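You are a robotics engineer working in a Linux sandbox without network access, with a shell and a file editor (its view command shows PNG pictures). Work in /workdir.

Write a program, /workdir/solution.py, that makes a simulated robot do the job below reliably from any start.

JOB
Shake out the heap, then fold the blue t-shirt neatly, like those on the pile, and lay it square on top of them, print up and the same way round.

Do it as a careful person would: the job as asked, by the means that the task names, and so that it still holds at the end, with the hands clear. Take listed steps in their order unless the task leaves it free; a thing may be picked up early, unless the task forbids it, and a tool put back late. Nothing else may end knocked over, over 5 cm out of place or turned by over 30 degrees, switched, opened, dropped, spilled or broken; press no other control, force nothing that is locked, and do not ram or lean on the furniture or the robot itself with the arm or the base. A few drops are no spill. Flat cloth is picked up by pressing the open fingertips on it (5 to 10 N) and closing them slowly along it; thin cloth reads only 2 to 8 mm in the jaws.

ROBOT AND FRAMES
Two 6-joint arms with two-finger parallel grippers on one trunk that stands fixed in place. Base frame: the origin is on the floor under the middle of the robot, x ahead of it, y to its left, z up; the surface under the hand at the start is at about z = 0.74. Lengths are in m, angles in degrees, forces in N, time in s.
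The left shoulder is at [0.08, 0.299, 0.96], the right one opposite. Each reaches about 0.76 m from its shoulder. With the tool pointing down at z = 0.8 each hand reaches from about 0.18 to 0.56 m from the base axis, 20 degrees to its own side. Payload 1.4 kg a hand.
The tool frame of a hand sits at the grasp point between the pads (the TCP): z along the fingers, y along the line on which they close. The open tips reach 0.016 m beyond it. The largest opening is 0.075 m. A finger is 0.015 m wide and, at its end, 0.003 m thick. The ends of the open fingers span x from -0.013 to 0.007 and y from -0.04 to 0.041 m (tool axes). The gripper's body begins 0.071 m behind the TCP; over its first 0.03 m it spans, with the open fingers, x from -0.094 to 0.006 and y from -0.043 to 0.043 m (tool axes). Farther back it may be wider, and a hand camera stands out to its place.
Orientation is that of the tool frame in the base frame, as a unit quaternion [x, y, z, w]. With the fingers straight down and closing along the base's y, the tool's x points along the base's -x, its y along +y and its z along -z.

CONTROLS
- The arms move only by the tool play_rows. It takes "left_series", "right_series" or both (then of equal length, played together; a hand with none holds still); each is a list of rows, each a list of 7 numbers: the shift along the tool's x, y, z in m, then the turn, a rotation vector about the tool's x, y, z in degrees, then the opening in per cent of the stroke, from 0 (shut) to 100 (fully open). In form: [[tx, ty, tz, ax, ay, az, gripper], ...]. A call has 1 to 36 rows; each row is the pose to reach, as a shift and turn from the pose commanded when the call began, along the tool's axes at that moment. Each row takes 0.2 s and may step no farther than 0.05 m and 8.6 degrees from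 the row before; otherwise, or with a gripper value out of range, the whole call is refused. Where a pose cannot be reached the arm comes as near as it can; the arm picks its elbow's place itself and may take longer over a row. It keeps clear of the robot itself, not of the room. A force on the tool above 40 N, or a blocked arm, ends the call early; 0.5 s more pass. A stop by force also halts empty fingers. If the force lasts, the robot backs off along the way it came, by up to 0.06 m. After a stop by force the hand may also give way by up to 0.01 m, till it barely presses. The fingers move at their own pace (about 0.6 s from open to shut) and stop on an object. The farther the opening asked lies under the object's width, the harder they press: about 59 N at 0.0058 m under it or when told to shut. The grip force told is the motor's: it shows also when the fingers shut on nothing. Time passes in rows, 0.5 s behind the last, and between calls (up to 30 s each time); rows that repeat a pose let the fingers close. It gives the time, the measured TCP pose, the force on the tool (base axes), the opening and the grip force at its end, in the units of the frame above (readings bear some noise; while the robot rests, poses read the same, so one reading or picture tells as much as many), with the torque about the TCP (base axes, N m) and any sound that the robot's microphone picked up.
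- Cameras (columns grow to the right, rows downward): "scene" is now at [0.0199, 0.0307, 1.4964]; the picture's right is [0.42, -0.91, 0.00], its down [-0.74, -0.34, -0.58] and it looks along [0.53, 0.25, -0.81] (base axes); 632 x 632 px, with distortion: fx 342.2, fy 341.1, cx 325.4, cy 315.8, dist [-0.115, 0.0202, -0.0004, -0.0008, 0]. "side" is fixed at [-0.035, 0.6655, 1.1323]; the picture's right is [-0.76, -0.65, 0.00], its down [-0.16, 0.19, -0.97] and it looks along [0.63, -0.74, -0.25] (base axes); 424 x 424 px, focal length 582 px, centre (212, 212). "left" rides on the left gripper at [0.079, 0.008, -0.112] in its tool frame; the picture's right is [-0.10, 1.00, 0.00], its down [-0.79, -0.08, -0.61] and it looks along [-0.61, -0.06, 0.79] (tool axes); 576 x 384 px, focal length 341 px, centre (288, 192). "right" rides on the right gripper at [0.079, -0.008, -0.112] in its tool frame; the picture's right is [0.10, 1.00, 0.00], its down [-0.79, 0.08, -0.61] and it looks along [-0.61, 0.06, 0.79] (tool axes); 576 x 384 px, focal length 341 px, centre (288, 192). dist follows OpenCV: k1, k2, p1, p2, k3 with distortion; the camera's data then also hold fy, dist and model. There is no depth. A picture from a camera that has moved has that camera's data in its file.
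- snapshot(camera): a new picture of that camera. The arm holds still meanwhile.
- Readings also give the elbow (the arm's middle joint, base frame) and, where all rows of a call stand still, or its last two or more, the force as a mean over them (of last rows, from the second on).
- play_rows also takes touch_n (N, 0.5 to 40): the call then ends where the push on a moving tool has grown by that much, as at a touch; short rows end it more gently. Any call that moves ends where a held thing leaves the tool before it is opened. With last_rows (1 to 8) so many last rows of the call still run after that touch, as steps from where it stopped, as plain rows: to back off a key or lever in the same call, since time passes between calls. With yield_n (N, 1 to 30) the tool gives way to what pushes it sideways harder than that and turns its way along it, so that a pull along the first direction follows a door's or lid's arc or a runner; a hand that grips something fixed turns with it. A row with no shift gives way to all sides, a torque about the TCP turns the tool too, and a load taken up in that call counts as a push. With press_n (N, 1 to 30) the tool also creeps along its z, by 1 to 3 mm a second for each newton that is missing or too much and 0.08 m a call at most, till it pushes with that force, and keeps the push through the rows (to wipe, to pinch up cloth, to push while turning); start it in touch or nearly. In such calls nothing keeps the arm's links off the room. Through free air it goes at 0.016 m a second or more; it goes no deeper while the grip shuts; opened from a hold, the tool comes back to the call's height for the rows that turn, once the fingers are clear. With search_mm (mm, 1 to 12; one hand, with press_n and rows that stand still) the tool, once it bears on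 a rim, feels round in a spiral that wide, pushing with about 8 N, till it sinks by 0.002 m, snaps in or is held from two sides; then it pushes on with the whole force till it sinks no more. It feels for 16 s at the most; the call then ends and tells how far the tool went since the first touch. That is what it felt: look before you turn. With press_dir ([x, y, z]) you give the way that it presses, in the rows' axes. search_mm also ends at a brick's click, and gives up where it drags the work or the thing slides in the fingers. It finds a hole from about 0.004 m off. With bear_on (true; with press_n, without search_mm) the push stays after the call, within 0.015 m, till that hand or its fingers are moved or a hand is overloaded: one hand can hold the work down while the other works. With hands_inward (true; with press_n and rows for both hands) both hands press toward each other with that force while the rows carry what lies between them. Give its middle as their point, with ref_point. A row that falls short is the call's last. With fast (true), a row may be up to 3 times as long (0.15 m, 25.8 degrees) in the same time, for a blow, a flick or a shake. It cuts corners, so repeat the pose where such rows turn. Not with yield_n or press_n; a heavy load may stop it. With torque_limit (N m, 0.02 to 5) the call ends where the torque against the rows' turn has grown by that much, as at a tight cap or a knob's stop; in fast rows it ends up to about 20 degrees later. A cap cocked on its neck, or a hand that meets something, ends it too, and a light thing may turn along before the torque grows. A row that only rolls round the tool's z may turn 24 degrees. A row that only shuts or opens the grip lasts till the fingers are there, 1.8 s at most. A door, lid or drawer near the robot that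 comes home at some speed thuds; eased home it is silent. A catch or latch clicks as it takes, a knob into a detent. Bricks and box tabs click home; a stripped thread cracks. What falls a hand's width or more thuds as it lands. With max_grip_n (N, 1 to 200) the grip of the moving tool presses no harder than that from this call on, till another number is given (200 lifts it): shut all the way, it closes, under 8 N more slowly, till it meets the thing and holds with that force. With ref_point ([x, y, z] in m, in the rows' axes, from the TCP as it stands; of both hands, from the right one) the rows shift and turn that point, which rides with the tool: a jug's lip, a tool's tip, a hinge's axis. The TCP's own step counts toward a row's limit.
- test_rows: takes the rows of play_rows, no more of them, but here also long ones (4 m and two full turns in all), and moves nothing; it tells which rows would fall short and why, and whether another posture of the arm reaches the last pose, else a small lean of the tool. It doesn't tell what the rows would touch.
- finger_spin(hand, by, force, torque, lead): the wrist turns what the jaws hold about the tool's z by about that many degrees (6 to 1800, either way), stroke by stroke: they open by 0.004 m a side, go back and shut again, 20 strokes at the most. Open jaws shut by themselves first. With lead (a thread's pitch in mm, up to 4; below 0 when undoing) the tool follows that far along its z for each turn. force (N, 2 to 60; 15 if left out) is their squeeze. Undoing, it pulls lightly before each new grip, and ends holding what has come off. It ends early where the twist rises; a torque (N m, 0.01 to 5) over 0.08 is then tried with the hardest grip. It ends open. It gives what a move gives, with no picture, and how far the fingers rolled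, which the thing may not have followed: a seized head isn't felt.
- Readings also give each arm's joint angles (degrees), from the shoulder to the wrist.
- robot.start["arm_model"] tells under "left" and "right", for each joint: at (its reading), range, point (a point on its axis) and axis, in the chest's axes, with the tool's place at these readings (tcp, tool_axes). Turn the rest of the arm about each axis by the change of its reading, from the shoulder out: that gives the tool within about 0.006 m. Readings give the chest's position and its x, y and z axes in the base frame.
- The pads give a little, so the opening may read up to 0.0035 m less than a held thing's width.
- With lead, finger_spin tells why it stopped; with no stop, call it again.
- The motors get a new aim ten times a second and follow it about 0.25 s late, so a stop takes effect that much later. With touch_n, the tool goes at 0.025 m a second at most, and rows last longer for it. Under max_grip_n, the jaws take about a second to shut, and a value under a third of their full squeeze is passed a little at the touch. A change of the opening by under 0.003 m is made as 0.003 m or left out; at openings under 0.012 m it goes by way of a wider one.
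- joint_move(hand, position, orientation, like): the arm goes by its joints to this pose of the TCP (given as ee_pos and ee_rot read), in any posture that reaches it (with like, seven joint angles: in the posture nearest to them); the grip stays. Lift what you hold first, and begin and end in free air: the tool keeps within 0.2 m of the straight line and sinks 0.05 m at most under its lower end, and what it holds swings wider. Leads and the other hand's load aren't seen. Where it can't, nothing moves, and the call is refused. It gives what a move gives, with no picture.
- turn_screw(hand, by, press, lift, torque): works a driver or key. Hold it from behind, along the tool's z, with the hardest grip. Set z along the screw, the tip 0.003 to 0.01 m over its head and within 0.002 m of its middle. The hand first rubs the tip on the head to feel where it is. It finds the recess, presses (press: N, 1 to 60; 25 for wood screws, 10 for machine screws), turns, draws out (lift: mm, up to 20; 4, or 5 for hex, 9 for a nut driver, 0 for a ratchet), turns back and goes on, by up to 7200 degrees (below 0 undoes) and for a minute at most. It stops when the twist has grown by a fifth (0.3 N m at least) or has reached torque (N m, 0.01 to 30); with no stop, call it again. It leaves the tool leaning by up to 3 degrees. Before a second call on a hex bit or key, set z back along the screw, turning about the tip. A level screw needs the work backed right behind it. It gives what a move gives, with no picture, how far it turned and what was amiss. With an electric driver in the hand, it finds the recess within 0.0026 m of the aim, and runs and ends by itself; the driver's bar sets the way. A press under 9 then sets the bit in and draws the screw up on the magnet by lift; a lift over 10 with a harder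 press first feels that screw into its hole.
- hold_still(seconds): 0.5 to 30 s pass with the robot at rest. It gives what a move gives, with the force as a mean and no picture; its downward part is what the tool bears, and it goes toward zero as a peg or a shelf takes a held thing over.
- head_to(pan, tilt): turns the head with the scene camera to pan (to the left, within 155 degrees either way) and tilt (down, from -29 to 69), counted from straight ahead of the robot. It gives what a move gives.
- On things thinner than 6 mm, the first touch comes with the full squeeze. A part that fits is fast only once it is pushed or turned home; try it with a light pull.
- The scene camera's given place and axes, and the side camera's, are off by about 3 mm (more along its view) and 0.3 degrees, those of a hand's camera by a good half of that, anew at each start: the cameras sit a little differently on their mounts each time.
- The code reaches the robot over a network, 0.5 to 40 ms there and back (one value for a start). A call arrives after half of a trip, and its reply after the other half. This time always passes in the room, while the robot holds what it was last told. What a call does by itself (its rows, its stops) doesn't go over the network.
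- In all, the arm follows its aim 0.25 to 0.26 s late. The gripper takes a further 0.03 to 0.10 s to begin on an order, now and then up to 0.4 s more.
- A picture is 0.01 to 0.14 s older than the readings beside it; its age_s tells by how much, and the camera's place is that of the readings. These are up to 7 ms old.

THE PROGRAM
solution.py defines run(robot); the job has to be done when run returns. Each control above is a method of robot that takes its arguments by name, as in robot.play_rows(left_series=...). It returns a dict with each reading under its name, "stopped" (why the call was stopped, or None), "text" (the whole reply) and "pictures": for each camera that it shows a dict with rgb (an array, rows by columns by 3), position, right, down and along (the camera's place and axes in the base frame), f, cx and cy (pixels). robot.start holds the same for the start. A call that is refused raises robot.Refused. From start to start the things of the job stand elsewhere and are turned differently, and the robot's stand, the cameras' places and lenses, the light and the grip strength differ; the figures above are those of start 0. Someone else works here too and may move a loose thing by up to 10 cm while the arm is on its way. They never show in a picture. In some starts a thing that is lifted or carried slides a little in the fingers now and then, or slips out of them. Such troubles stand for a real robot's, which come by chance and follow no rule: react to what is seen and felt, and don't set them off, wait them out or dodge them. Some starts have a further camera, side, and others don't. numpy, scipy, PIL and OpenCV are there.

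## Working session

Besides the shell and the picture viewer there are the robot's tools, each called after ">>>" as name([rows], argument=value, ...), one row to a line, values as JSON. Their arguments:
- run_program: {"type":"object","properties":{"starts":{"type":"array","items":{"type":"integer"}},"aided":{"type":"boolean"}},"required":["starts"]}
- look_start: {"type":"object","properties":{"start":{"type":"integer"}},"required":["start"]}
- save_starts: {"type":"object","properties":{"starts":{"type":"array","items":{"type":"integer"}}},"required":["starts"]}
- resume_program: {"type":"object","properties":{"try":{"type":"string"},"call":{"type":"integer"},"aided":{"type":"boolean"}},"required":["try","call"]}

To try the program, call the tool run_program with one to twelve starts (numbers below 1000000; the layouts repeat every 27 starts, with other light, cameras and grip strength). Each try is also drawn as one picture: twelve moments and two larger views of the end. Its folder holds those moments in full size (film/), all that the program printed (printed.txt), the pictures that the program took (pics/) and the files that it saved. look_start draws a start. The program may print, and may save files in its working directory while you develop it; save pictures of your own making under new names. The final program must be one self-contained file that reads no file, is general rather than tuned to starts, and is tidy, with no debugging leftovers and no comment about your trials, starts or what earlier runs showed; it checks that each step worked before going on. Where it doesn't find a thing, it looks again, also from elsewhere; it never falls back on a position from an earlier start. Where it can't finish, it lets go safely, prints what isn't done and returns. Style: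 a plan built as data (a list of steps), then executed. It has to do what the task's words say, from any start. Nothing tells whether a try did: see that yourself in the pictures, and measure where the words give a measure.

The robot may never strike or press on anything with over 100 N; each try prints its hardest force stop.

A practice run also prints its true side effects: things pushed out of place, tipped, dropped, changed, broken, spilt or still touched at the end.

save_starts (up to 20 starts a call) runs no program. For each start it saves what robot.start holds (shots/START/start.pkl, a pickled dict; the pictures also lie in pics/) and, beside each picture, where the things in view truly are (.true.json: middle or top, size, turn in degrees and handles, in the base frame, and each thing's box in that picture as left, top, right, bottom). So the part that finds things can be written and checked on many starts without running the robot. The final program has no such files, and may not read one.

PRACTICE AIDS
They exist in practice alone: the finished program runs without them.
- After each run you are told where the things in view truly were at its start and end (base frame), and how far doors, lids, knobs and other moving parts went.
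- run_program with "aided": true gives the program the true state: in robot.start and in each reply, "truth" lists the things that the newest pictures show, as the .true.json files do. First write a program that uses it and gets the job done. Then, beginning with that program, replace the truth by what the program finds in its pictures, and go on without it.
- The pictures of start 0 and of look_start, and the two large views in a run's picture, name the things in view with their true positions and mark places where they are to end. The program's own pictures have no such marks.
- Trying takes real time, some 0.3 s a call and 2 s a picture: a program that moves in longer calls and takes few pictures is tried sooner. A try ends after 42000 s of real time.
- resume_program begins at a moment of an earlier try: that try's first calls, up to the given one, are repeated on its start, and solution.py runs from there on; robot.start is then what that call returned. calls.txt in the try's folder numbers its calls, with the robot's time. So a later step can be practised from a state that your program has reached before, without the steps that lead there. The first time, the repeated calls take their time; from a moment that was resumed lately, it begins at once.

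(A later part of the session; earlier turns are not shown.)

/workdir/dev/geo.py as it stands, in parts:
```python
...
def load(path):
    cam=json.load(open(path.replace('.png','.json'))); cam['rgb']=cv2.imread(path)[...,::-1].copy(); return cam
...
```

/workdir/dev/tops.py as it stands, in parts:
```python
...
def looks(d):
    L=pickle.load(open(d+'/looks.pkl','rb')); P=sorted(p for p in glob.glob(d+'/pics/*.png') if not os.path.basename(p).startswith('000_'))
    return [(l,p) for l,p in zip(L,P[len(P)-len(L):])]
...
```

```bash
cd /workdir && python3 dev/steps.py 040; python3 dev/judge.py 040; cat dev/all.py dev/lab.py dev/judge.py dev/keep.sh dev/steps.py; ls runs | tail -20; df -h /workdir | tail -1
```

```text
189 L0 sh sp SW FAR NEAR sp sp sp SW FAR (miss l) sp sp [TIME UP] [END 289.5]
190 L1 sh sp sp sp sp sp sp SW SW FAR NEAR sp [TIME UP] [END 294.6]
192 L3 sh sp sp SW TB FAR NEAR DR HALF TURN PILE [END 257.6]
193 L4 sh sp SW FAR sp (miss l) sp SW TB SW SW SW sp SW SW SW [TIME UP] [END 348.4]
194 L5 sh sp sp SW FAR NEAR DR HALF TURN PILE [stopped in row 4 (right hand): the force on the tool passed its limit ] PILE [END 258.9]
197 L8 sh sp sp SW FAR (miss r) NEAR DR HALF TURN PILE [stopped in row 7 (left hand): the force on the tool passed its limit a] PILE [stopped in row 7 (left hand): the force on the tool passed its limit a] PILE [END 267.7]
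198 L9 sh sp sp SW SW FAR NEAR sp sp SW [stopped in row 6 (right hand): the force on the tool passed its limit ] sp sp SW TB FAR NEAR (miss r) sp [TIME UP] [END 364.1]
199 L10 sh sp sp SW SW sp sp SW TB FAR NEAR HALF sp [TIME UP] [END 306.1]
200 L11 sh sp sp SW FAR NEAR DR HALF TURN PILE [END 255.8]
204 L15 sh sp sp SW FAR NEAR DR HALF TURN PILE [the fingers do not catch all layers] PILE [END 267.0]
210 L21 sh sp sp sp sp sp sp SW TB FAR NEAR DR HALF TURN PILE [stopped in row 7 (left hand): the force on the tool passed its limit a] PILE [the fingers do not catch all layers] PILE [END 393.6]
214 L25 sh sp sp SW FAR NEAR DR HALF TURN PILE [stopped in row 5 (right hand): the force on the tool passed its limit ] PILE [the fingers do not catch all layers] PILE [END 276.6]
040_start192
   packet sides [225 197 205 210] high 44
   packet sides [228 199 207 206] high 43
   placed held corners [[-100, -112], [-104, 102], [114, -95], [106, 99]] neck [120 -21] hem [[97, 50], [89, -68]] high 40 mean 14
   placed held corners [[-101, -110], [-107, 103], [115, -86], [104, 108]] neck [119 -12] hem [[95, 61], [86, -62]] high 40 mean 13
   placed held corners [[-101, -110], [-107, 103], [115, -86], [104, 108]] neck [119 -12] hem [[95, 61], [87, -63]] high 40 mean 13
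   placed held corners [[-104, -108], [-112, 104], [113, -86], [100, 107]] neck [117 -12] hem [[91, 62], [84, -62]] high 41 mean 13
   placed held corners [[-104, -108], [-112, 105], [113, -86], [100, 107]] neck [117 -12] hem [[91, 62], [84, -62]] high 41 mean 13
   placed held corners [[-106, -107], [-112, 105], [112, -93], [100, 107]] neck [116 -13] hem [[92, 61], [82, -69]] high 46 mean 14
   placed held corners [[-105, -107], [-112, 105], [112, -92], [105, 108]] neck [117 -13] hem [[89, 62], [81, -69]] high 46 mean 14
   final corners [[-105, -107], [-112, 105], [112, -92], [105, 108]] neck [117 -13] hem [[89, 62], [81, -69]] high 46 mean 14
040_start194
   packet sides [220 207 226 204] high 37
   packet sides [223 208 233 201] high 36
   final corners [[-69, 320], [-13, 513], [142, 249], [211, 446]] neck [174 350] hem [[198, 390], [153, 313]] high -17 mean -40
   placed held corners [[-93, -119], [-105, 94], [104, -110], [104, 90]] neck [109  -6] hem [[99, 54], [108, -48]] high 35 mean 13
   placed held corners [[-93, -119], [-105, 94], [104, -110], [104, 90]] neck [109  -6] hem [[100, 55], [108, -48]] high 35 mean 13
   placed held corners [[-94, -116], [-117, 96], [103, -102], [89, 104]] neck [104   6] hem [[87, 69], [106, -40]] high 34 mean 13
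   placed held corners [[-94, -117], [-117, 96], [103, -102], [89, 104]] neck [104   6] hem [[88, 69], [106, -40]] high 34 mean 13
   placed held corners [[-98, -113], [-111, 100], [100, -105], [93, 105]] neck [104   5] hem [[83, 70], [105, -42]] high 35 mean 12
   placed held corners [[-99, -113], [-112, 101], [104, -98], [92, 106]] neck [103   8] hem [[82, 70], [102, -37]] high 36 mean 13
   placed held corners [[-100, -113], [-113, 100], [104, -98], [89, 107]] neck [103   8] hem [[82, 70], [102, -37]] high 36 mean 14
   placed held corners [[-99, -113], [-113, 100], [104, -98], [89, 107]] neck [103   8] hem [[82, 70], [102, -37]] high 36 mean 14
   final corners [[-99, -113], [-113, 100], [104, -98], [89, 107]] neck [103   8] hem [[82, 70], [102, -37]] high 36 mean 14
040_start197
   packet sides [201 209 212 212] high 40
   packet sides [214 201 213 208] high 36
   final corners [[-44, 214], [-185, 370], [-24, 509], [109, 337]] neck [ 37 260] hem [[60, 290], [-1, 261]] high -17 mean -40
   final corners [[-43, 213], [-185, 370], [-24, 509], [110, 338]] neck [ 38 260] hem [[60, 290], [0, 258]] high -17 mean -40
   placed held corners [[-102, -116], [-104, 101], [65, -82], [108, 88]] neck [105 -15] hem [[113, 23], [75, -50]] high 118 mean 25
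   placed held corners [[-102, -116], [-104, 101], [65, -82], [109, 87]] neck [105 -15] hem [[113, 23], [75, -50]] high 118 mean 25
   placed held corners [[-114, -102], [-104, 114], [57, -69], [104, 101]] neck [99 -3] hem [[112, 38], [69, -39]] high 118 mean 24
   placed held corners [[-114, -102], [-104, 115], [57, -69], [104, 101]] neck [99 -3] hem [[112, 38], [69, -39]] high 118 mean 24
   placed held corners [[-114, -102], [-103, 115], [92, -107], [104, 101]] neck [110  -6] hem [[113, 38], [88, -45]] high 44 mean 13
   placed held corners [[-115, -102], [-105, 114], [91, -107], [106, 101]] neck [110  -7] hem [[114, 36], [88, -44]] high 44 mean 13
   final corners [[-115, -102], [-105, 114], [91, -107], [106, 101]] neck [110  -7] hem [[114, 36], [88, -44]] high 44 mean 13
040_start199
   packet sides [222 210 216 219] high 44
040_start200
   packet sides [217 202 218 200] high 39
   packet sides [218 205 221 199] high 39
   placed held corners [[-99, -116], [-98, 96], [116, -100], [110, 104]] neck [120 -15] hem [[119, 58], [101, -48]] high 35 mean 13
   placed held corners [[-99, -116], [-98, 96], [116, -100], [110, 104]] neck [120 -16] hem [[119, 58], [101, -48]] high 35 mean 13
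   placed held corners [[-105, -108], [-102, 103], [110, -94], [105, 111]] neck [115  -9] hem [[113, 64], [93, -45]] high 36 mean 13
   placed held corners [[-105, -108], [-102, 103], [109, -94], [106, 111]] neck [115  -9] hem [[114, 64], [93, -45]] high 36 mean 13
   placed held corners [[-98, -114], [-102, 99], [131, -62], [107, 114]] neck [118  -4] hem [[116, 68], [94, -37]] high 39 mean 13
   placed held corners [[-99, -114], [-103, 99], [117, -87], [106, 114]] neck [121  -1] hem [[116, 68], [96, -36]] high 36 mean 13
   placed held corners [[-100, -114], [-103, 99], [117, -88], [111, 112]] neck [122  -4] hem [[119, 62], [96, -38]] high 35 mean 13
   final corners [[-100, -114], [-103, 99], [117, -88], [111, 112]] neck [122  -4] hem [[119, 62], [96, -38]] high 35 mean 13
040_start204
   packet sides [183 228 213 230] high 40
   packet sides [234 185 223 207] high 40
   final corners [[-53, 414], [36, 202], [211, 267], [149, 476]] neck [126 221] hem [[189, 271], [25, 263]] high -16 mean -40
   placed held corners [[-101, -103], [-105, 97], [111, -53], [109, 84]] neck [105 -13] hem [[97, 70], [32, -79]] high 119 mean 31
   placed held corners [[-102, -102], [-105, 98], [111, -52], [109, 85]] neck [105 -13] hem [[96, 71], [32, -78]] high 119 mean 31
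   placed held corners [[-107, -90], [-100, 112], [102, -51], [112, 91]] neck [99 -7] hem [[101, 78], [21, -64]] high 120 mean 30
   placed held corners [[-105, -101], [-100, 112], [97, -95], [112, 93]] neck [112  -3] hem [[101, 80], [60, -85]] high 50 mean 16
   placed held corners [[-103, -104], [-101, 110], [98, -94], [109, 100]] neck [113  -2] hem [[100, 79], [62, -86]] high 50 mean 17
   placed held corners [[-103, -104], [-101, 109], [98, -94], [111, 97]] neck [113  -2] hem [[100, 79], [62, -86]] high 52 mean 17
   final corners [[-103, -104], [-102, 109], [98, -94], [110, 96]] neck [113  -2] hem [[101, 78], [62, -86]] high 49 mean 16
040_start210
   packet sides [216 199 231 201] high 43
   packet sides [217 200 238 194] high 41
   final corners [[200, 209], [34, 349], [332, 354], [151, 507]] neck [275 291] hem [[290, 308], [241, 270]] high -12 mean -40
   final corners [[179, 241], [21, 371], [315, 389], [135, 532]] neck [260 320] hem [[278, 338], [226, 296]] high -12 mean -40
   placed held corners [[-103, -101], [-94, 101], [102, -103], [104, 93]] neck [116  -8] hem [[99, 26], [109, -48]] high 41 mean 15
   placed held corners [[-103, -101], [-94, 101], [102, -103], [104, 93]] neck [116  -9] hem [[99, 26], [109, -48]] high 41 mean 15
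   placed held corners [[-100, -74], [-61, 127], [93, -104], [135, 96]] neck [126  -7] hem [[101, 27], [103, -41]] high 41 mean 15
   placed held corners [[-100, -74], [-61, 127], [93, -104], [135, 96]] neck [126  -7] hem [[102, 27], [103, -41]] high 41 mean 15
   placed held corners [[-105, -84], [-95, 119], [87, -98], [108, 107]] neck [114   6] hem [[77, 36], [99, -35]] high 41 mean 15
   placed held corners [[-105, -84], [-95, 119], [92, -97], [108, 108]] neck [116  10] hem [[78, 36], [100, -31]] high 41 mean 16
   placed held corners [[-106, -84], [-97, 119], [92, -97], [105, 117]] neck [115  12] hem [[78, 34], [99, -31]] high 40 mean 16
   final corners [[-106, -84], [-97, 119], [92, -97], [105, 117]] neck [115  12] hem [[78, 34], [99, -31]] high 40 mean 16
040_start214
   packet sides [185 229 209 228] high 40
   packet sides [230 185 230 205] high 37
   final corners [[-4, 218], [-95, 429], [172, 276], [99, 494]] neck [ 85 238] hem [[129, 275], [30, 263]] high -16 mean -40
   final corners [[-15, 215], [-107, 424], [165, 281], [89, 497]] neck [ 77 242] hem [[122, 280], [22, 265]] high -19 mean -40
   placed held corners [[-113, -95], [-84, 108], [91, -77], [122, 69]] neck [108 -27] hem [[99, 28], [62, -61]] high 121 mean 29
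   placed held corners [[-122, -92], [-97, 116], [76, -74], [109, 78]] neck [ 91 -20] hem [[87, 39], [47, -56]] high 111 mean 26
   placed held corners [[-123, -93], [-97, 116], [76, -74], [108, 78]] neck [ 91 -20] hem [[87, 39], [47, -56]] high 111 mean 26
   placed held corners [[-123, -99], [-96, 116], [83, -118], [110, 85]] neck [106 -10] hem [[92, 43], [74, -65]] high 56 mean 14
   placed held corners [[-124, -100], [-97, 116], [83, -119], [111, 86]] neck [108 -10] hem [[92, 42], [74, -65]] high 54 mean 15
   final corners [[-124, -100], [-97, 116], [83, -119], [111, 86]] neck [108 -10] hem [[92, 42], [74, -65]] high 54 mean 15
"""all.py RUN starts: the last stages, one row per try"""
exec(open('/workdir/dev/fin.py').read().split("if __name__")[0])
tags=sys.argv[2].split(','); S=int(os.environ.get('S',300)); ims=[]
for run in sys.argv[3:]:
    d='/workdir/runs/'+(run if '_' in run else sys.argv[1]+'_start'+run); P=pile_truth(d)
    for l,p in looks(d):
        tag=l['tag']; name=p.split('_')[-1][:-4]
        if (tag if name=='scene' else tag+':'+('side' if name=='side' else 'hand')) not in tags: continue
        cam=load(p); t=[t for t in (l['truth'] or []) if t['name']=='blue t-shirt']
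        if name in HANDS: im=cv2.resize(cam["rgb"][:,96:480],(S,S),interpolation=cv2.INTER_AREA)
        elif name=='side' or tag in('hanging','draping'): im=crop(cam,t[0]['centre'] if t else [*(P[0]+0.12*unit(P[1])),0.95] if tag=='hanging' else [*P[0],0.8],0.3 if tag=='draping' else 0.2,S)[0]
        else:
            c,half,z=(P[0],0.17,0.812) if tag in('final','placed held') else (t[0]['centre'] if t else [0.44,0.1],0.27 if tag!='flat' else 0.31,0.748)
            cv=Canvas(cam,(c[0]-half,c[0]+half),(c[1]-half,c[1]+half),2*half/S,z); 
            if tag in('final','placed held'): cv.line(to_base(*P,np.array([[1,1],[1,-1],[-1,-1],[-1,1]])*FOLDED/2),(0,190,0),True)
            cv.truth(l); im=cv2.resize(cv.im,(S,S))
        im=np.clip(im*1.35,0,255).astype(np.uint8); cv2.putText(im,f"{run} #{l['n']} {tag}",(3,14),0,0.45,(255,255,0),1,cv2.LINE_AA); ims.append(im)
sheet(ims,min(len(ims),int(os.environ.get('C',6))))
import sys,time; sys.path.insert(0,'/workdir/dev')
from tops import looks,sheet,rundirs,glob,pickle,os,re
import geo
def load(p):
    cam=geo.load(p); return {a:(np.array(b) if isinstance(b,list) else b) for a,b in cam.items()}
exec(''.join(open('/workdir/dev/'+f).read() for f in ('p0_head.py','p1_arm.py','p2_see.py')))
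def log(*a): LAST[:]=a
LAST=[]
np.set_printoptions(precision=3,suppress=True,linewidth=200)
class Canvas:
    def __init__(s,cam,xr=(0.14,0.86),yr=(-0.22,0.62),res=0.0026,z=0.744,text=''):
        s.im=geo.top(cam,xr=xr,yr=yr,res=res,grid=False,z=z); s.xr,s.yr,s.res=xr,yr,res; s.row=14
        if text: s.text(text)
    def px(s,q): q=np.asarray(q); return np.stack([(s.yr[1]-q[...,1])/s.res,(s.xr[1]-q[...,0])/s.res],-1).round().astype(np.int32)
    def line(s,Q,c,closed=False): cv2.polylines(s.im,[s.px(Q)],closed,c,1,cv2.LINE_AA)
    def dot(s,q,c,r=3): cv2.circle(s.im,tuple(map(int,s.px(np.asarray(q)[:2]))),r,c,-1)
    def text(s,t,c=(255,255,0)): cv2.putText(s.im,t,(3,s.row),0,0.45,c,1,cv2.LINE_AA); s.row+=15
    def truth(s,l):
        t=[t for t in (l['truth'] or []) if t['name']=='blue t-shirt']
        if t:
            for q,c in zip(t[0]['own_corners']+[t[0]['neck']],[(255,0,0),(255,128,0),(0,255,255),(255,255,255),(255,0,255)]): s.dot(q,c)
"""judge.py RUN: true corners of the shirt in the true pile's frame (mm), and packet sizes"""
import sys,pickle,numpy as np,math
sys.path.insert(0,'/workdir/dev')
from tops import rundirs
np.set_printoptions(linewidth=200)
for pat in sys.argv[1:]:
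  for d in rundirs(pat):
    L=pickle.load(open(d+'/looks.pkl','rb')); pile=None; out=[]
    for l in L:
        T=l['truth'] or []
        p=[t for t in T if t['name'].startswith('folded') and t['centre'][2]>0.775]
        if p: pile=p[0]
        s=[t for t in T if t['name']=='blue t-shirt']
        if not s or 'corners' not in s[0] or l['tag'] not in('packet','final','placed held','smoothed'): continue
        s=s[0]; c=np.array(s['corners'])[:,:2]; sides=np.linalg.norm(c-np.roll(c,1,0),axis=1)
        if l['tag']=='packet': line=f"packet sides {(sides*1000).round().astype(int)} high {1000*(s['top_z']-0.74):.0f}"
        else:
            a=math.radians((pile['yaw']+90+90)%180-90); R=np.array([[math.cos(a),-math.sin(a)],[math.sin(a),math.cos(a)]])
            own=lambda q:((np.array(q)[...,:2]-pile['centre'][:2])@R*1000).round().astype(int)
            line=f"{l['tag']} corners {sorted(own(c).tolist(),key=lambda q:(q[0]>0,q[1]))} neck {own(s['neck'])} hem {own(s['own_corners'][:2]).tolist()} high {1000*(s['top_z']-0.793):.0f} mean {1000*(s['centre'][2]-0.793):.0f}"
        if not out or out[-1]!=line: out.append(line)
    if out: print(d.split('/')[-1]); print('\n'.join('   '+o for o in out))
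# keep.sh RUN : copies the pictures of a batch aside
for d in /workdir/runs/$1_start*; do n=$(basename $d); mkdir -p /workdir/keep/$n; cp -r $d/pics $d/looks.pkl $d/log.txt /workdir/keep/$n/; done
python3 - $1 <<'P'
import sys,shutil; sys.path.insert(0,'/workdir/dev')
from tops import *
os.makedirs('/workdir/keep/survey',exist_ok=True)
for d in rundirs(sys.argv[1]):
    st=int(d.split('start')[-1])%27
    for l,p in looks(d):
        if l['tag']=='survey':
            shutil.copy(p,f'/workdir/keep/survey/{st}.png'); shutil.copy(p[:-3]+'json',f'/workdir/keep/survey/{st}.json')
P
import sys,glob,re
AB={'find':'sv','bring':'FETCH','shake':'sh','spread':'sp','swing':'SW','turn it on':'TB','fold its far':'FAR','fold its near':'NEAR','draw':'DR','fold it in':'HALF','turn it round':'TURN','lay it on':'PILE','':'?'}
for d in sorted(glob.glob('/workdir/runs/%s_start*'%sys.argv[1]),key=lambda d:int(d.split('start')[-1])):
    st=int(d.split('start')[-1]); out=[]
    for l in open(d+'/log.txt'):
        if l.startswith('STEP'): out.append(next(v if k else l[5:12] for k,v in AB.items() if l[5:].startswith(k)))
        elif l.startswith(('TROUBLE','TIME','END','Traceback')) or 'Error' in l: out.append('['+l.strip().replace('TROUBLE ','')[:70]+']')
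        elif 'MISS' in l: out.append('(miss %s)'%l.split("'")[1][0])
    print(st,'L%d'%(st%27),' '.join(out[1:]))
035_start181
035_start182
035_start185
035_start187
036_start181
037_start181
038_start185
039_start185
040_start189
040_start190
040_start192
040_start193
040_start194
040_start197
040_start198
040_start199
040_start200
040_start204
040_start210
040_start214
/dev/vda        252G  5.7G   76G   7% /
```

```bash
cd /workdir && for s in 192 194 197 200 204 210 214; do echo == $s; grep -E "LOOK (final|packet|strip)|  packet |  strip |stack" runs/040_start$s/log.txt | cut -c1-420 | sed -E "s/'own_corners'.*\]\], //" ; done | cut -c1-330 | head -90
```

```text
== 192
  strip [0.476 0.334] -77.0 [0.477 0.339] fill 0.87 False
  #90 LOOK strip {'centre': [0.444, 0.105, 0.748], 'top_z': 0.781, 'lies_open': 0.53, 'neck': [0.384, 0.312, 0.742]}
  strip [0.39  0.313] -74.5 [0.47  0.219] fill 0.93 [ 0.007 -0.004]
  strip [0.39  0.313] -74.5 [0.47  0.219] fill 0.93 [ 0.007 -0.004]
  #98 LOOK strip {'centre': [0.424, 0.099, 0.748], 'top_z': 0.781, 'lies_open': 0.52, 'neck': [0.338, 0.295, 0.742]}
  strip [0.366 0.305] -71.0 [0.472 0.218] fill 0.93 [ 0.007 -0.028]
  #119 LOOK packet {'centre': [0.495, -0.001, 0.753], 'top_z': 0.784, 'lies_open': 0.29, 'neck': [0.512, -0.13, 0.742]}
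  packet [ 0.504 -0.013] -78.59702592932183 [0.244 0.216] fill 0.93 out 0.001 [-0.043 -0.001]
  packet [ 0.504 -0.013] -78.59702592932183 [0.244 0.216] fill 0.93 out 0.001 [-0.043 -0.001]
  #128 LOOK packet {'centre': [0.434, 0.082, 0.753], 'top_z': 0.783, 'lies_open': 0.29, 'neck': [0.557, 0.041, 0.742]}
  packet [0.451 0.078] -13.106592735303748 [0.241 0.213] fill 0.93 out 0.003 [-0.049  0.002]
  #166 LOOK final {'centre': [0.482, -0.275, 0.807], 'top_z': 0.839, 'lies_open': 0.29, 'neck': [0.607, -0.261, 0.795]}
  stack overhang 0.004 sun 0.0063 [ 0.007 -0.005]
== 194
  strip [0.421 0.35 ] -76.0 [0.478 0.356] fill 0.83 [ 0.017 -0.04 ]
  #84 LOOK strip {'centre': [0.473, 0.117, 0.747], 'top_z': 0.768, 'lies_open': 0.53, 'neck': [0.403, 0.323, 0.742]}
  strip [0.412 0.337] -72.0 [0.477 0.211] fill 0.96 [ 0.007 -0.004]
  strip [0.412 0.337] -72.0 [0.477 0.211] fill 0.96 [ 0.007 -0.004]
  #92 LOOK strip {'centre': [0.445, 0.107, 0.747], 'top_z': 0.768, 'lies_open': 0.53, 'neck': [0.337, 0.294, 0.742]}
  strip [0.349 0.312] -62.0 [0.477 0.212] fill 0.95 [ 0.008 -0.012]
  #113 LOOK packet {'centre': [0.528, 0.029, 0.753], 'top_z': 0.777, 'lies_open': 0.28, 'neck': [0.57, -0.079, 0.748]}
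  packet [0.538 0.031] -69.74844207609259 [0.228 0.215] fill 0.96 out 0.003 [-0.055  0.009]
  packet [0.538 0.031] -69.74844207609259 [0.228 0.215] fill 0.96 out 0.003 [-0.055  0.009]
  #122 LOOK packet {'centre': [0.474, 0.097, 0.753], 'top_z': 0.776, 'lies_open': 0.28, 'neck': [0.586, 0.063, 0.748]}
  packet [0.487 0.103] -17.696352130315923 [0.226 0.212] fill 0.95 out 0.003 [-0.056  0.008]
  #131 LOOK final {'centre': [0.474, 0.097, 0.753], 'top_z': 0.776, 'lies_open': 0.28, 'neck': [0.586, 0.063, 0.748]}
  packet [0.487 0.103] -17.56428383721433 [0.227 0.212] fill 0.95 out 0.003 [-0.056  0.009]
  #169 LOOK final {'centre': [0.394, -0.283, 0.807], 'top_z': 0.829, 'lies_open': 0.27, 'neck': [0.505, -0.277, 0.795]}
  stack overhang 0.005 sun 0.0061 [ 0.006 -0.002]
== 197
  strip [0.378 0.419] -68.0 [0.485 0.359] fill 0.81 False
  #83 LOOK strip {'centre': [0.475, 0.191, 0.748], 'top_z': 0.766, 'lies_open': 0.52, 'neck': [0.377, 0.389, 0.742]}
  strip [0.391 0.41 ] -67.0 [0.483 0.21 ] fill 0.95 [ 0.007 -0.02 ]
  strip [0.391 0.41 ] -67.0 [0.483 0.21 ] fill 0.95 [ 0.007 -0.02 ]
  #91 LOOK strip {'centre': [0.427, 0.171, 0.748], 'top_z': 0.766, 'lies_open': 0.51, 'neck': [0.27, 0.325, 0.742]}
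  strip [0.274 0.347] -47.5 [0.489 0.21 ] fill 0.94 [ 0.006 -0.014]
  #112 LOOK packet {'centre': [0.52, 0.096, 0.753], 'top_z': 0.78, 'lies_open': 0.27, 'neck': [0.588, -0.011, 0.748]}
  packet [0.524 0.095] -56.39524243307031 [0.238 0.215] fill 0.93 out 0.004 [-0.051  0.009]
  packet [0.524 0.095] -56.39524243307031 [0.238 0.215] fill 0.93 out 0.004 [-0.051  0.009]
  #121 LOOK packet {'centre': [0.467, 0.145, 0.753], 'top_z': 0.776, 'lies_open': 0.28, 'neck': [0.586, 0.105, 0.742]}
  packet [0.475 0.147] -15.921155284501477 [0.234 0.211] fill 0.95 out 0.005 [-0.051  0.008]
  #130 LOOK final {'centre': [0.468, 0.145, 0.753], 'top_z': 0.776, 'lies_open': 0.28, 'neck': [0.588, 0.108, 0.742]}
  packet [0.477 0.149] -13.832150208985034 [0.238 0.214] fill 0.94 out 0.003 [-0.054  0.008]
  #138 LOOK final {'centre': [0.468, 0.146, 0.753], 'top_z': 0.776, 'lies_open': 0.28, 'neck': [0.589, 0.109, 0.742]}
  packet [0.477 0.15 ] -13.57028446503628 [0.239 0.215] fill 0.93 out 0.004 [-0.054  0.008]
  #167 LOOK final {'centre': [0.698, -0.13, 0.806], 'top_z': 0.837, 'lies_open': 0.29, 'neck': [0.799, -0.064, 0.801]}
  stack overhang 0.013 sun 0.0060 [-0.001  0.002]
== 200
  strip [0.411 0.338] -76.5 [0.479 0.351] fill 0.83 False
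  #79 LOOK strip {'centre': [0.479, 0.12, 0.747], 'top_z': 0.769, 'lies_open': 0.53, 'neck': [0.423, 0.331, 0.742]}
  strip [0.418 0.332] -74.5 [0.479 0.211] fill 0.94 [0.006 0.006]
  strip [0.418 0.332] -74.5 [0.479 0.211] fill 0.94 [0.006 0.006]
  #87 LOOK strip {'centre': [0.438, 0.115, 0.747], 'top_z': 0.767, 'lies_open': 0.52, 'neck': [0.335, 0.305, 0.742]}
  strip [0.349 0.314] -64.5 [0.476 0.213] fill 0.93 [ 0.008 -0.018]
  #108 LOOK packet {'centre': [0.523, 0.037, 0.753], 'top_z': 0.779, 'lies_open': 0.28, 'neck': [0.566, -0.077, 0.745]}
  packet [0.53  0.027] -69.79907923647403 [0.237 0.209] fill 0.93 out 0.004 [-0.049  0.005]
  packet [0.53  0.027] -69.79907923647403 [0.237 0.209] fill 0.93 out 0.004 [-0.049  0.005]
  #117 LOOK packet {'centre': [0.465, 0.105, 0.753], 'top_z': 0.779, 'lies_open': 0.28, 'neck': [0.583, 0.071, 0.745]}
  packet [0.476 0.101] -13.62075256308518 [0.232 0.207] fill 0.94 out 0.002 [-0.049  0.005]
  #154 LOOK final {'centre': [0.444, -0.293, 0.806], 'top_z': 0.828, 'lies_open': 0.28, 'neck': [0.562, -0.273, 0.798]}
  stack overhang 0.013 sun 0.0063 [ 0.016 -0.008]
== 204
  strip [0.393 0.437] -71.0 [0.478 0.34 ] fill 0.87 False
  #78 LOOK strip {'centre': [0.449, 0.172, 0.748], 'top_z': 0.781, 'lies_open': 0.53, 'neck': [0.374, 0.377, 0.742]}
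  strip [0.404 0.402] -74.0 [0.478 0.227] fill 0.89 [ 0.007 -0.028]
  strip [0.404 0.402] -74.0 [0.478 0.227] fill 0.89 [ 0.007 -0.028]
  #86 LOOK strip {'centre': [0.406, 0.155, 0.748], 'top_z': 0.775, 'lies_open': 0.53, 'neck': [0.272, 0.327, 0.742]}
  strip [0.273 0.345] -53.5 [0.484 0.224] fill 0.89 [ 0.006 -0.002]
  #107 LOOK packet {'centre': [0.53, 0.061, 0.753], 'top_z': 0.78, 'lies_open': 0.3, 'neck': [0.626, -0.033, 0.742]}
  packet [0.536 0.062] -50.555561926586336 [0.245 0.228] fill 0.92 out 0.007 [-0.039  0.015]
  packet [0.536 0.062] -50.555561926586336 [0.245 0.228] fill 0.92 out 0.007 [-0.039  0.015]
  #116 LOOK packet {'centre': [0.478, 0.103, 0.753], 'top_z': 0.78, 'lies_open': 0.3, 'neck': [0.611, 0.084, 0.742]}
  packet [0.487 0.107] -13.684692724439536 [0.241 0.228] fill 0.92 out 0.008 [-0.037  0.015]
  #126 LOOK final {'centre': [0.474, 0.102, 0.753], 'top_z': 0.777, 'lies_open': 0.3, 'neck': [0.606, 0.079, 0.742]}
  packet [0.483 0.109] -13.129042618547636 [0.239 0.223] fill 0.93 out 0.008 [-0.036  0.012]
  #159 LOOK final {'centre': [0.696, -0.111, 0.809], 'top_z': 0.842, 'lies_open': 0.28, 'neck': [0.747, -0.007, 0.795]}
  stack overhang 0.099 sun 0.0045 [0.017 0.045]
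== 210
  strip [0.418 0.341] -75.5 [0.479 0.351] fill 0.84 False
  #137 LOOK strip {'centre': [0.469, 0.115, 0.747], 'top_z': 0.779, 'lies_open': 0.52, 'neck': [0.396, 0.32, 0.742]}
  strip [0.399 0.33 ] -71.0 [0.476 0.209] fill 0.94 [ 0.007 -0.002]
  strip [0.399 0.33 ] -71.0 [0.476 0.209] fill 0.94 [ 0.007 -0.002]
  #145 LOOK strip {'centre': [0.44, 0.11, 0.747], 'top_z': 0.774, 'lies_open': 0.52, 'neck': [0.334, 0.297, 0.742]}
  strip [0.342 0.312] -62.5 [0.476 0.206] fill 0.95 [ 0.007 -0.01 ]
  #166 LOOK packet {'centre': [0.544, 0.03, 0.753], 'top_z': 0.783, 'lies_open': 0.28, 'neck': [0.583, -0.087, 0.75]}
  packet [0.55  0.025] -72.65417314782844 [0.232 0.22 ] fill 0.94 out 0.004 [-0.059  0.012]
  packet [0.55  0.025] -72.65417314782844 [0.232 0.22 ] fill 0.94 out 0.004 [-0.059  0.012]
  #175 LOOK packet {'centre': [0.483, 0.103, 0.753], 'top_z': 0.781, 'lies_open': 0.28, 'neck': [0.602, 0.07, 0.748]}
  packet [0.496 0.105] -18.436054815395114 [0.227 0.219] fill 0.93 out 0.005 [-0.057  0.009]
```

```bash
cd /workdir && python3 - <<'E'
import pickle
L=pickle.load(open('runs/040_start204/looks.pkl','rb'))
for l in L:
    if l['tag'] in('scooped','hanging','placed held','final'):
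        print(l['n'],l['tag'],[(t['name'][:22],t['centre'],t.get('yaw')) for t in (l['truth'] or []) if 'fold' in t['name'] or 'board' in t['name']])
print([t for t in L[-2]['truth']])
E
sed -n '/#126 LOOK/,$p' runs/040_start204/log.txt | cut -c1-220
```

```text
122 scooped [('folded blue t-shirt', [0.723, -0.145, 0.762], -34.0), ('shirt board', [0.724, -0.151, 0.746], -33.0), ('folded blue t-shirt', [0.73, -0.143, 0.783], -31.0)]
126 final []
132 scooped [('folded blue t-shirt', [0.723, -0.145, 0.762], -34.0), ('shirt board', [0.724, -0.151, 0.746], -33.0), ('folded blue t-shirt', [0.73, -0.143, 0.783], -31.0)]
135 hanging [('folded blue t-shirt', [0.73, -0.143, 0.783], -31.0), ('folded blue t-shirt', [0.723, -0.145, 0.762], -34.0), ('shirt board', [0.724, -0.151, 0.746], -33.0)]
141 placed held [('folded blue t-shirt', [0.73, -0.143, 0.783], -31.0), ('folded blue t-shirt', [0.723, -0.145, 0.762], -34.0), ('shirt board', [0.724, -0.151, 0.746], -33.0)]
142 placed held [('folded blue t-shirt', [0.731, -0.143, 0.783], -31.0), ('folded blue t-shirt', [0.723, -0.145, 0.762], -34.0), ('shirt board', [0.724, -0.151, 0.746], -33.0)]
145 hanging [('folded blue t-shirt', [0.73, -0.143, 0.783], -31.0), ('folded blue t-shirt', [0.723, -0.145, 0.762], -34.0), ('shirt board', [0.724, -0.151, 0.746], -33.0)]
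151 placed held [('folded blue t-shirt', [0.731, -0.143, 0.783], -31.0), ('folded blue t-shirt', [0.723, -0.145, 0.762], -34.0), ('shirt board', [0.724, -0.151, 0.746], -33.0)]
152 placed held [('folded blue t-shirt', [0.731, -0.143, 0.783], -31.0), ('folded blue t-shirt', [0.723, -0.145, 0.762], -34.0), ('shirt board', [0.724, -0.151, 0.746], -33.0)]
154 placed held [('folded blue t-shirt', [0.731, -0.143, 0.783], -31.0), ('folded blue t-shirt', [0.723, -0.145, 0.762], -34.0), ('shirt board', [0.724, -0.151, 0.746], -33.0)]
156 placed held [('folded blue t-shirt', [0.696, -0.108, 0.783], -26.0), ('folded blue t-shirt', [0.689, -0.111, 0.762], -28.0), ('shirt board', [0.724, -0.151, 0.746], -33.0)]
157 placed held [('folded blue t-shirt', [0.696, -0.108, 0.783], -26.0), ('folded blue t-shirt', [0.689, -0.111, 0.762], -28.0), ('shirt board', [0.724, -0.151, 0.746], -33.0)]
159 final []
[{'name': 'blue t-shirt', 'centre': [0.696, -0.111, 0.809], 'corners': [[0.744, -0.246, 0.809], [0.824, -0.061, 0.797], [0.658, 0.033, 0.79], [0.553, -0.152, 0.811]], 'top_z': 0.842, 'own_corners': [[0.67, 0.017, 0.795], [0.8, -0.09, 0.809], [0.727, -0.111, 0.801], [0.68, -0.134, 0.799]], 'lies_open': 0.28, 'neck': [0.747, -0.007, 0.795]}]
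  #126 LOOK final {'centre': [0.474, 0.102, 0.753], 'top_z': 0.777, 'own_corners': [[0.595, 0.159, 0.742], [0.518, 0.014, 0.755], [0.485, 0.073, 0.749], [0.463, 0.079, 0.757]], 'lies_open': 0.3, 'neck': [0.606, 0.079, 0.
  packet [0.483 0.109] -13.129042618547636 [0.239 0.223] fill 0.93 out 0.008 [-0.036  0.012]
STEP lay it on the pile t 218.9
  #127 t=221.6 real=4985 rows=7
      l [0.542 0.212 0.859] y27 t0 b-62 err=[-3  4  4] F=[-8 -2  2] w=43.7
      r [ 0.488 -0.022  0.865] y-53 t0 b62 err=[-5 -2  0] F=[-4 -2  5] w=46.2
  #128 t=223.2 real=4988 rows=5
      l [0.542 0.212 0.757] y27 t0 b-62 err=[ 0  2 14] F=[-6  0  6] w=43.5
      r [ 0.488 -0.022  0.763] y-53 t0 b62 err=[-7 -2  4] F=[-6 -3  8] w=46.0
  #129 t=223.9 real=4989 rows=1
      l [0.542 0.212 0.75 ] y27 t0 b-62 err=[ 0  3 21] F=[-8  0  8] w=43.3
      r [ 0.488 -0.022  0.756] y-53 t0 b62 err=[-3  0 11] F=[-6 -3  8] w=46.0
  #130 t=227.1 real=5135 rows=10
      l [0.528 0.152 0.743] y27 t0 b-62 err=[ 6 -1 16] F=[-2  0  5] w=6.7
      r [0.502 0.037 0.739] y-53 t0 b62 err=[ 6  1 19] F=[-3 -3  6] w=7.2
  #131 t=228.1 real=5199 rows=2
      l [0.532 0.172 0.764] y27 t0 b-62 err=[-1 -5 -3] F=[-1 -2 -1] w=6.7
      r [0.497 0.018 0.76 ] y-53 t0 b62 err=[3 5 1] F=[ 3  3 -5] w=7.2
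  #132 LOOK scooped {'centre': [0.47, 0.1, 0.754], 'top_z': 0.781, 'own_corners': [[0.587, 0.163, 0.742], [0.512, 0.012, 0.75], [0.483, 0.072, 0.75], [0.46, 0.077, 0.758]], 'lies_open': 0.28, 'neck': [0.598, 0.08, 0.742]
  held {'left': array([0.161, 0.068]), 'right': array([ 0.164, -0.08 ])} due {'left': array([0.174, 0.078]), 'sun': array([0.083, 0.012])} moved [-0.    -0.001] {'left': 0.7482480542477, 'right': 0.7437076197957581}
  #133 t=233.0 real=5563 rows=21
      l [0.44  0.189 1.001] y27 t0 b-62 err=[  2   1 -15] F=[ 0 -2 -4] w=6.7
      r [0.406 0.044 0.999] y57 t80 b15 err=[ -1   2 -10] F=[-1  1 -4] w=6.9
  #134 t=236.8 real=5883 rows=16 gap=0.045
      l [ 0.599 -0.228  1.001] y86 t-12 b-74 err=[3 8 3] F=[-8 10 -2] w=6.6
      r [ 0.725 -0.307  0.999] y11 t80 b15 err=[-6 13  1] F=[-12   2  -1] w=6.7
  #135 LOOK hanging {'centre': [0.646, -0.262, 0.95], 'top_z': 1.047, 'own_corners': [[0.63, -0.182, 0.978], [0.732, -0.292, 1.004], [0.69, -0.26, 0.947], [0.644, -0.267, 0.916]], 'lies_open': 0.14, 'neck': [0.699, -0.21
  #136 t=239.9 real=6152 rows=12 gap=0.041
      l [ 0.701 -0.066  0.831] y98 t0 b-74 err=[-2 -4 16] F=[ 1 -1  2] w=6.5
      r [ 0.798 -0.165  0.887] y22 t74 b15 err=[-8  0 -5] F=[-16  -1   1] w=6.7
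  #137 t=241.3 real=6273 rows=3
      l [ 0.703 -0.062  0.801] y92 t0 b-74 err=[ 2 -5 24] F=[ 2 -1  2] w=6.5
      r [ 0.806 -0.164  0.887] y16 t74 b15 err=[-5  6 -2] F=[-1 -1  0] w=6.7
  #138 t=242.1 real=6333 rows=1
      l [ 0.703 -0.062  0.794] y92 t0 b-74 err=[ 1 -5 22] F=[-4  2  4] w=6.6
  #139 t=242.8 real=6391 rows=1
      l [ 0.703 -0.062  0.787] y92 t0 b-74 err=[ 0 -5 24] F=[-9  7  6] w=6.6
  #140 t=243.5 real=6452 rows=1
      l [ 0.703 -0.062  0.78 ] y92 t0 b-74 err=[ 1 -6 29] F=[-10   6   6] w=6.6
  #141 LOOK placed held {'centre': [0.731, -0.153, 0.824], 'top_z': 0.912, 'own_corners': [[0.72, -0.024, 0.796], [0.814, -0.156, 0.882], [0.774, -0.153, 0.809], [0.728, -0.171, 0.798]], 'lies_open': 0.23, 'neck': [0.795
  off {'left': array([-7., -9.]), 'right': array([  8., -12.]), 'sun': array([ 8., -8.])}
  #142 LOOK placed held {'centre': [0.731, -0.153, 0.824], 'top_z': 0.912, 'own_corners': [[0.72, -0.024, 0.796], [0.814, -0.156, 0.882], [0.774, -0.153, 0.809], [0.728, -0.171, 0.798]], 'lies_open': 0.23, 'neck': [0.796
  #143 t=246.0 real=6678 rows=8 gap=0.052
      l [ 0.61  -0.212  0.985] y86 t-12 b-68 err=[  6   9 -29] F=[ 0  0 -4] w=6.6
      r [ 0.732 -0.293  0.988] y13 t78 b15 err=[ -3   6 -31] F=[9 0 0] w=6.7
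  #144 t=247.3 real=6807 rows=3 gap=0.038
      l [ 0.589 -0.23   1.001] y86 t-12 b-68 err=[ 3  4 -6] F=[-5  7 -3] w=6.6
      r [ 0.714 -0.309  0.999] y11 t80 b15 err=[ -2  10 -20] F=[8 0 0] w=6.7
  #145 LOOK hanging {'centre': [0.632, -0.267, 0.935], 'top_z': 1.01, 'own_corners': [[0.616, -0.189, 0.965], [0.727, -0.298, 0.981], [0.672, -0.266, 0.928], [0.626, -0.263, 0.904]], 'lies_open': 0.15, 'neck': [0.68, -0.
  #146 t=250.8 real=7121 rows=13 gap=0.040
      l [ 0.698 -0.056  0.831] y98 t0 b-74 err=[-1 -5 14] F=[ 1 -2  3] w=6.5
      r [ 0.784 -0.165  0.887] y17 t68 b15 err=[-4  6 14] F=[2 0 2] w=6.7
  #147 t=251.9 real=7229 rows=3
      l [ 0.698 -0.051  0.801] y92 t0 b-74 err=[ 2 -4 20] F=[ 1 -2  2] w=6.5
      r [ 0.788 -0.17   0.872] y17 t68 b15 err=[-5  9 12] F=[-4  0  3] w=6.7
  #148 t=252.7 real=7291 rows=1
      l [ 0.698 -0.051  0.794] y92 t0 b-74 err=[ 1 -7 22] F=[-2  0  4] w=6.5
  #149 t=253.4 real=7358 rows=1
      l [ 0.698 -0.051  0.787] y92 t0 b-74 err=[ 0 -7 23] F=[-8  5  6] w=6.6
  #150 t=254.2 real=7429 rows=1
      l [ 0.698 -0.051  0.78 ] y92 t0 b-74 err=[ 2 -8 28] F=[-9  6  6] w=6.5
  #151 LOOK placed held {'centre': [0.719, -0.148, 0.823], 'top_z': 0.913, 'own_corners': [[0.716, -0.016, 0.795], [0.797, -0.158, 0.883], [0.759, -0.148, 0.806], [0.711, -0.167, 0.798]], 'lies_open': 0.23, 'neck': [0.78
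  off {'left': array([-2., -1.]), 'right': array([7., 6.]), 'sun': array([6., 5.])}
  #152 LOOK placed held {'centre': [0.719, -0.148, 0.823], 'top_z': 0.913, 'own_corners': [[0.716, -0.016, 0.795], [0.797, -0.158, 0.883], [0.759, -0.148, 0.806], [0.711, -0.167, 0.798]], 'lies_open': 0.23, 'neck': [0.78
  #153 t=257.5 real=7686 rows=10
      r [ 0.843 -0.214  0.944] y11 t98 b15 err=[-3  7 -2] F=[-15  -1   3] w=22.6
  #154 LOOK placed held {'centre': [0.73, -0.146, 0.809], 'top_z': 0.843, 'own_corners': [[0.715, -0.015, 0.795], [0.835, -0.135, 0.809], [0.76, -0.148, 0.801], [0.712, -0.167, 0.799]], 'lies_open': 0.28, 'neck': [0.791,
  #155 t=259.4 real=7805 rows=7
      l [ 0.63  -0.009  0.869] y92 t0 b-74 err=[ -1  -2 -23] F=[ 5 -4 -3] w=22.5
  #156 LOOK placed held {'centre': [0.697, -0.111, 0.81], 'top_z': 0.843, 'own_corners': [[0.669, 0.016, 0.795], [0.8, -0.09, 0.809], [0.727, -0.111, 0.801], [0.68, -0.134, 0.798]], 'lies_open': 0.27, 'neck': [0.747, -0.
  #157 LOOK placed held {'centre': [0.697, -0.112, 0.81], 'top_z': 0.845, 'own_corners': [[0.669, 0.016, 0.795], [0.8, -0.09, 0.809], [0.727, -0.111, 0.801], [0.68, -0.134, 0.798]], 'lies_open': 0.27, 'neck': [0.747, -0.
  #158 t=261.9 real=7886 rows=8
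      l [0.17  0.55  0.965] y60 t5 b0 err=[12 -3 -4] F=[-3 -2 -2] w=37.5
      r [ 0.17  -0.55   0.965] y-60 t5 b0 err=[ 10 -14  -7] F=[-5  1 -3] w=37.6
  #159 LOOK final {'centre': [0.696, -0.111, 0.809], 'top_z': 0.842, 'own_corners': [[0.67, 0.017, 0.795], [0.8, -0.09, 0.809], [0.727, -0.111, 0.801], [0.68, -0.134, 0.799]], 'lies_open': 0.28, 'neck': [0.747, -0.007, 0
  stack overhang 0.099 sun 0.0045 [0.017 0.045]
  #160 t=264.8 real=7891 rows=11
      l [ 0.619 -0.062  0.87 ] y-33 t50 b0 err=[-1  0 -1] F=[ 0 -1  1] w=37.5
  #161 LOOK inspect {'centre': [0.696, -0.111, 0.809], 'top_z': 0.842, 'own_corners': [[0.67, 0.017, 0.795], [0.8, -0.09, 0.809], [0.727, -0.111, 0.801], [0.68, -0.134, 0.799]], 'lies_open': 0.28, 'neck': [0.747, -0.007,
  #162 t=267.0 real=7895 rows=8
      l [0.17  0.55  0.965] y60 t5 b0 err=[ 4 13 -3] F=[-3  0 -1] w=37.5
END 267.0
```

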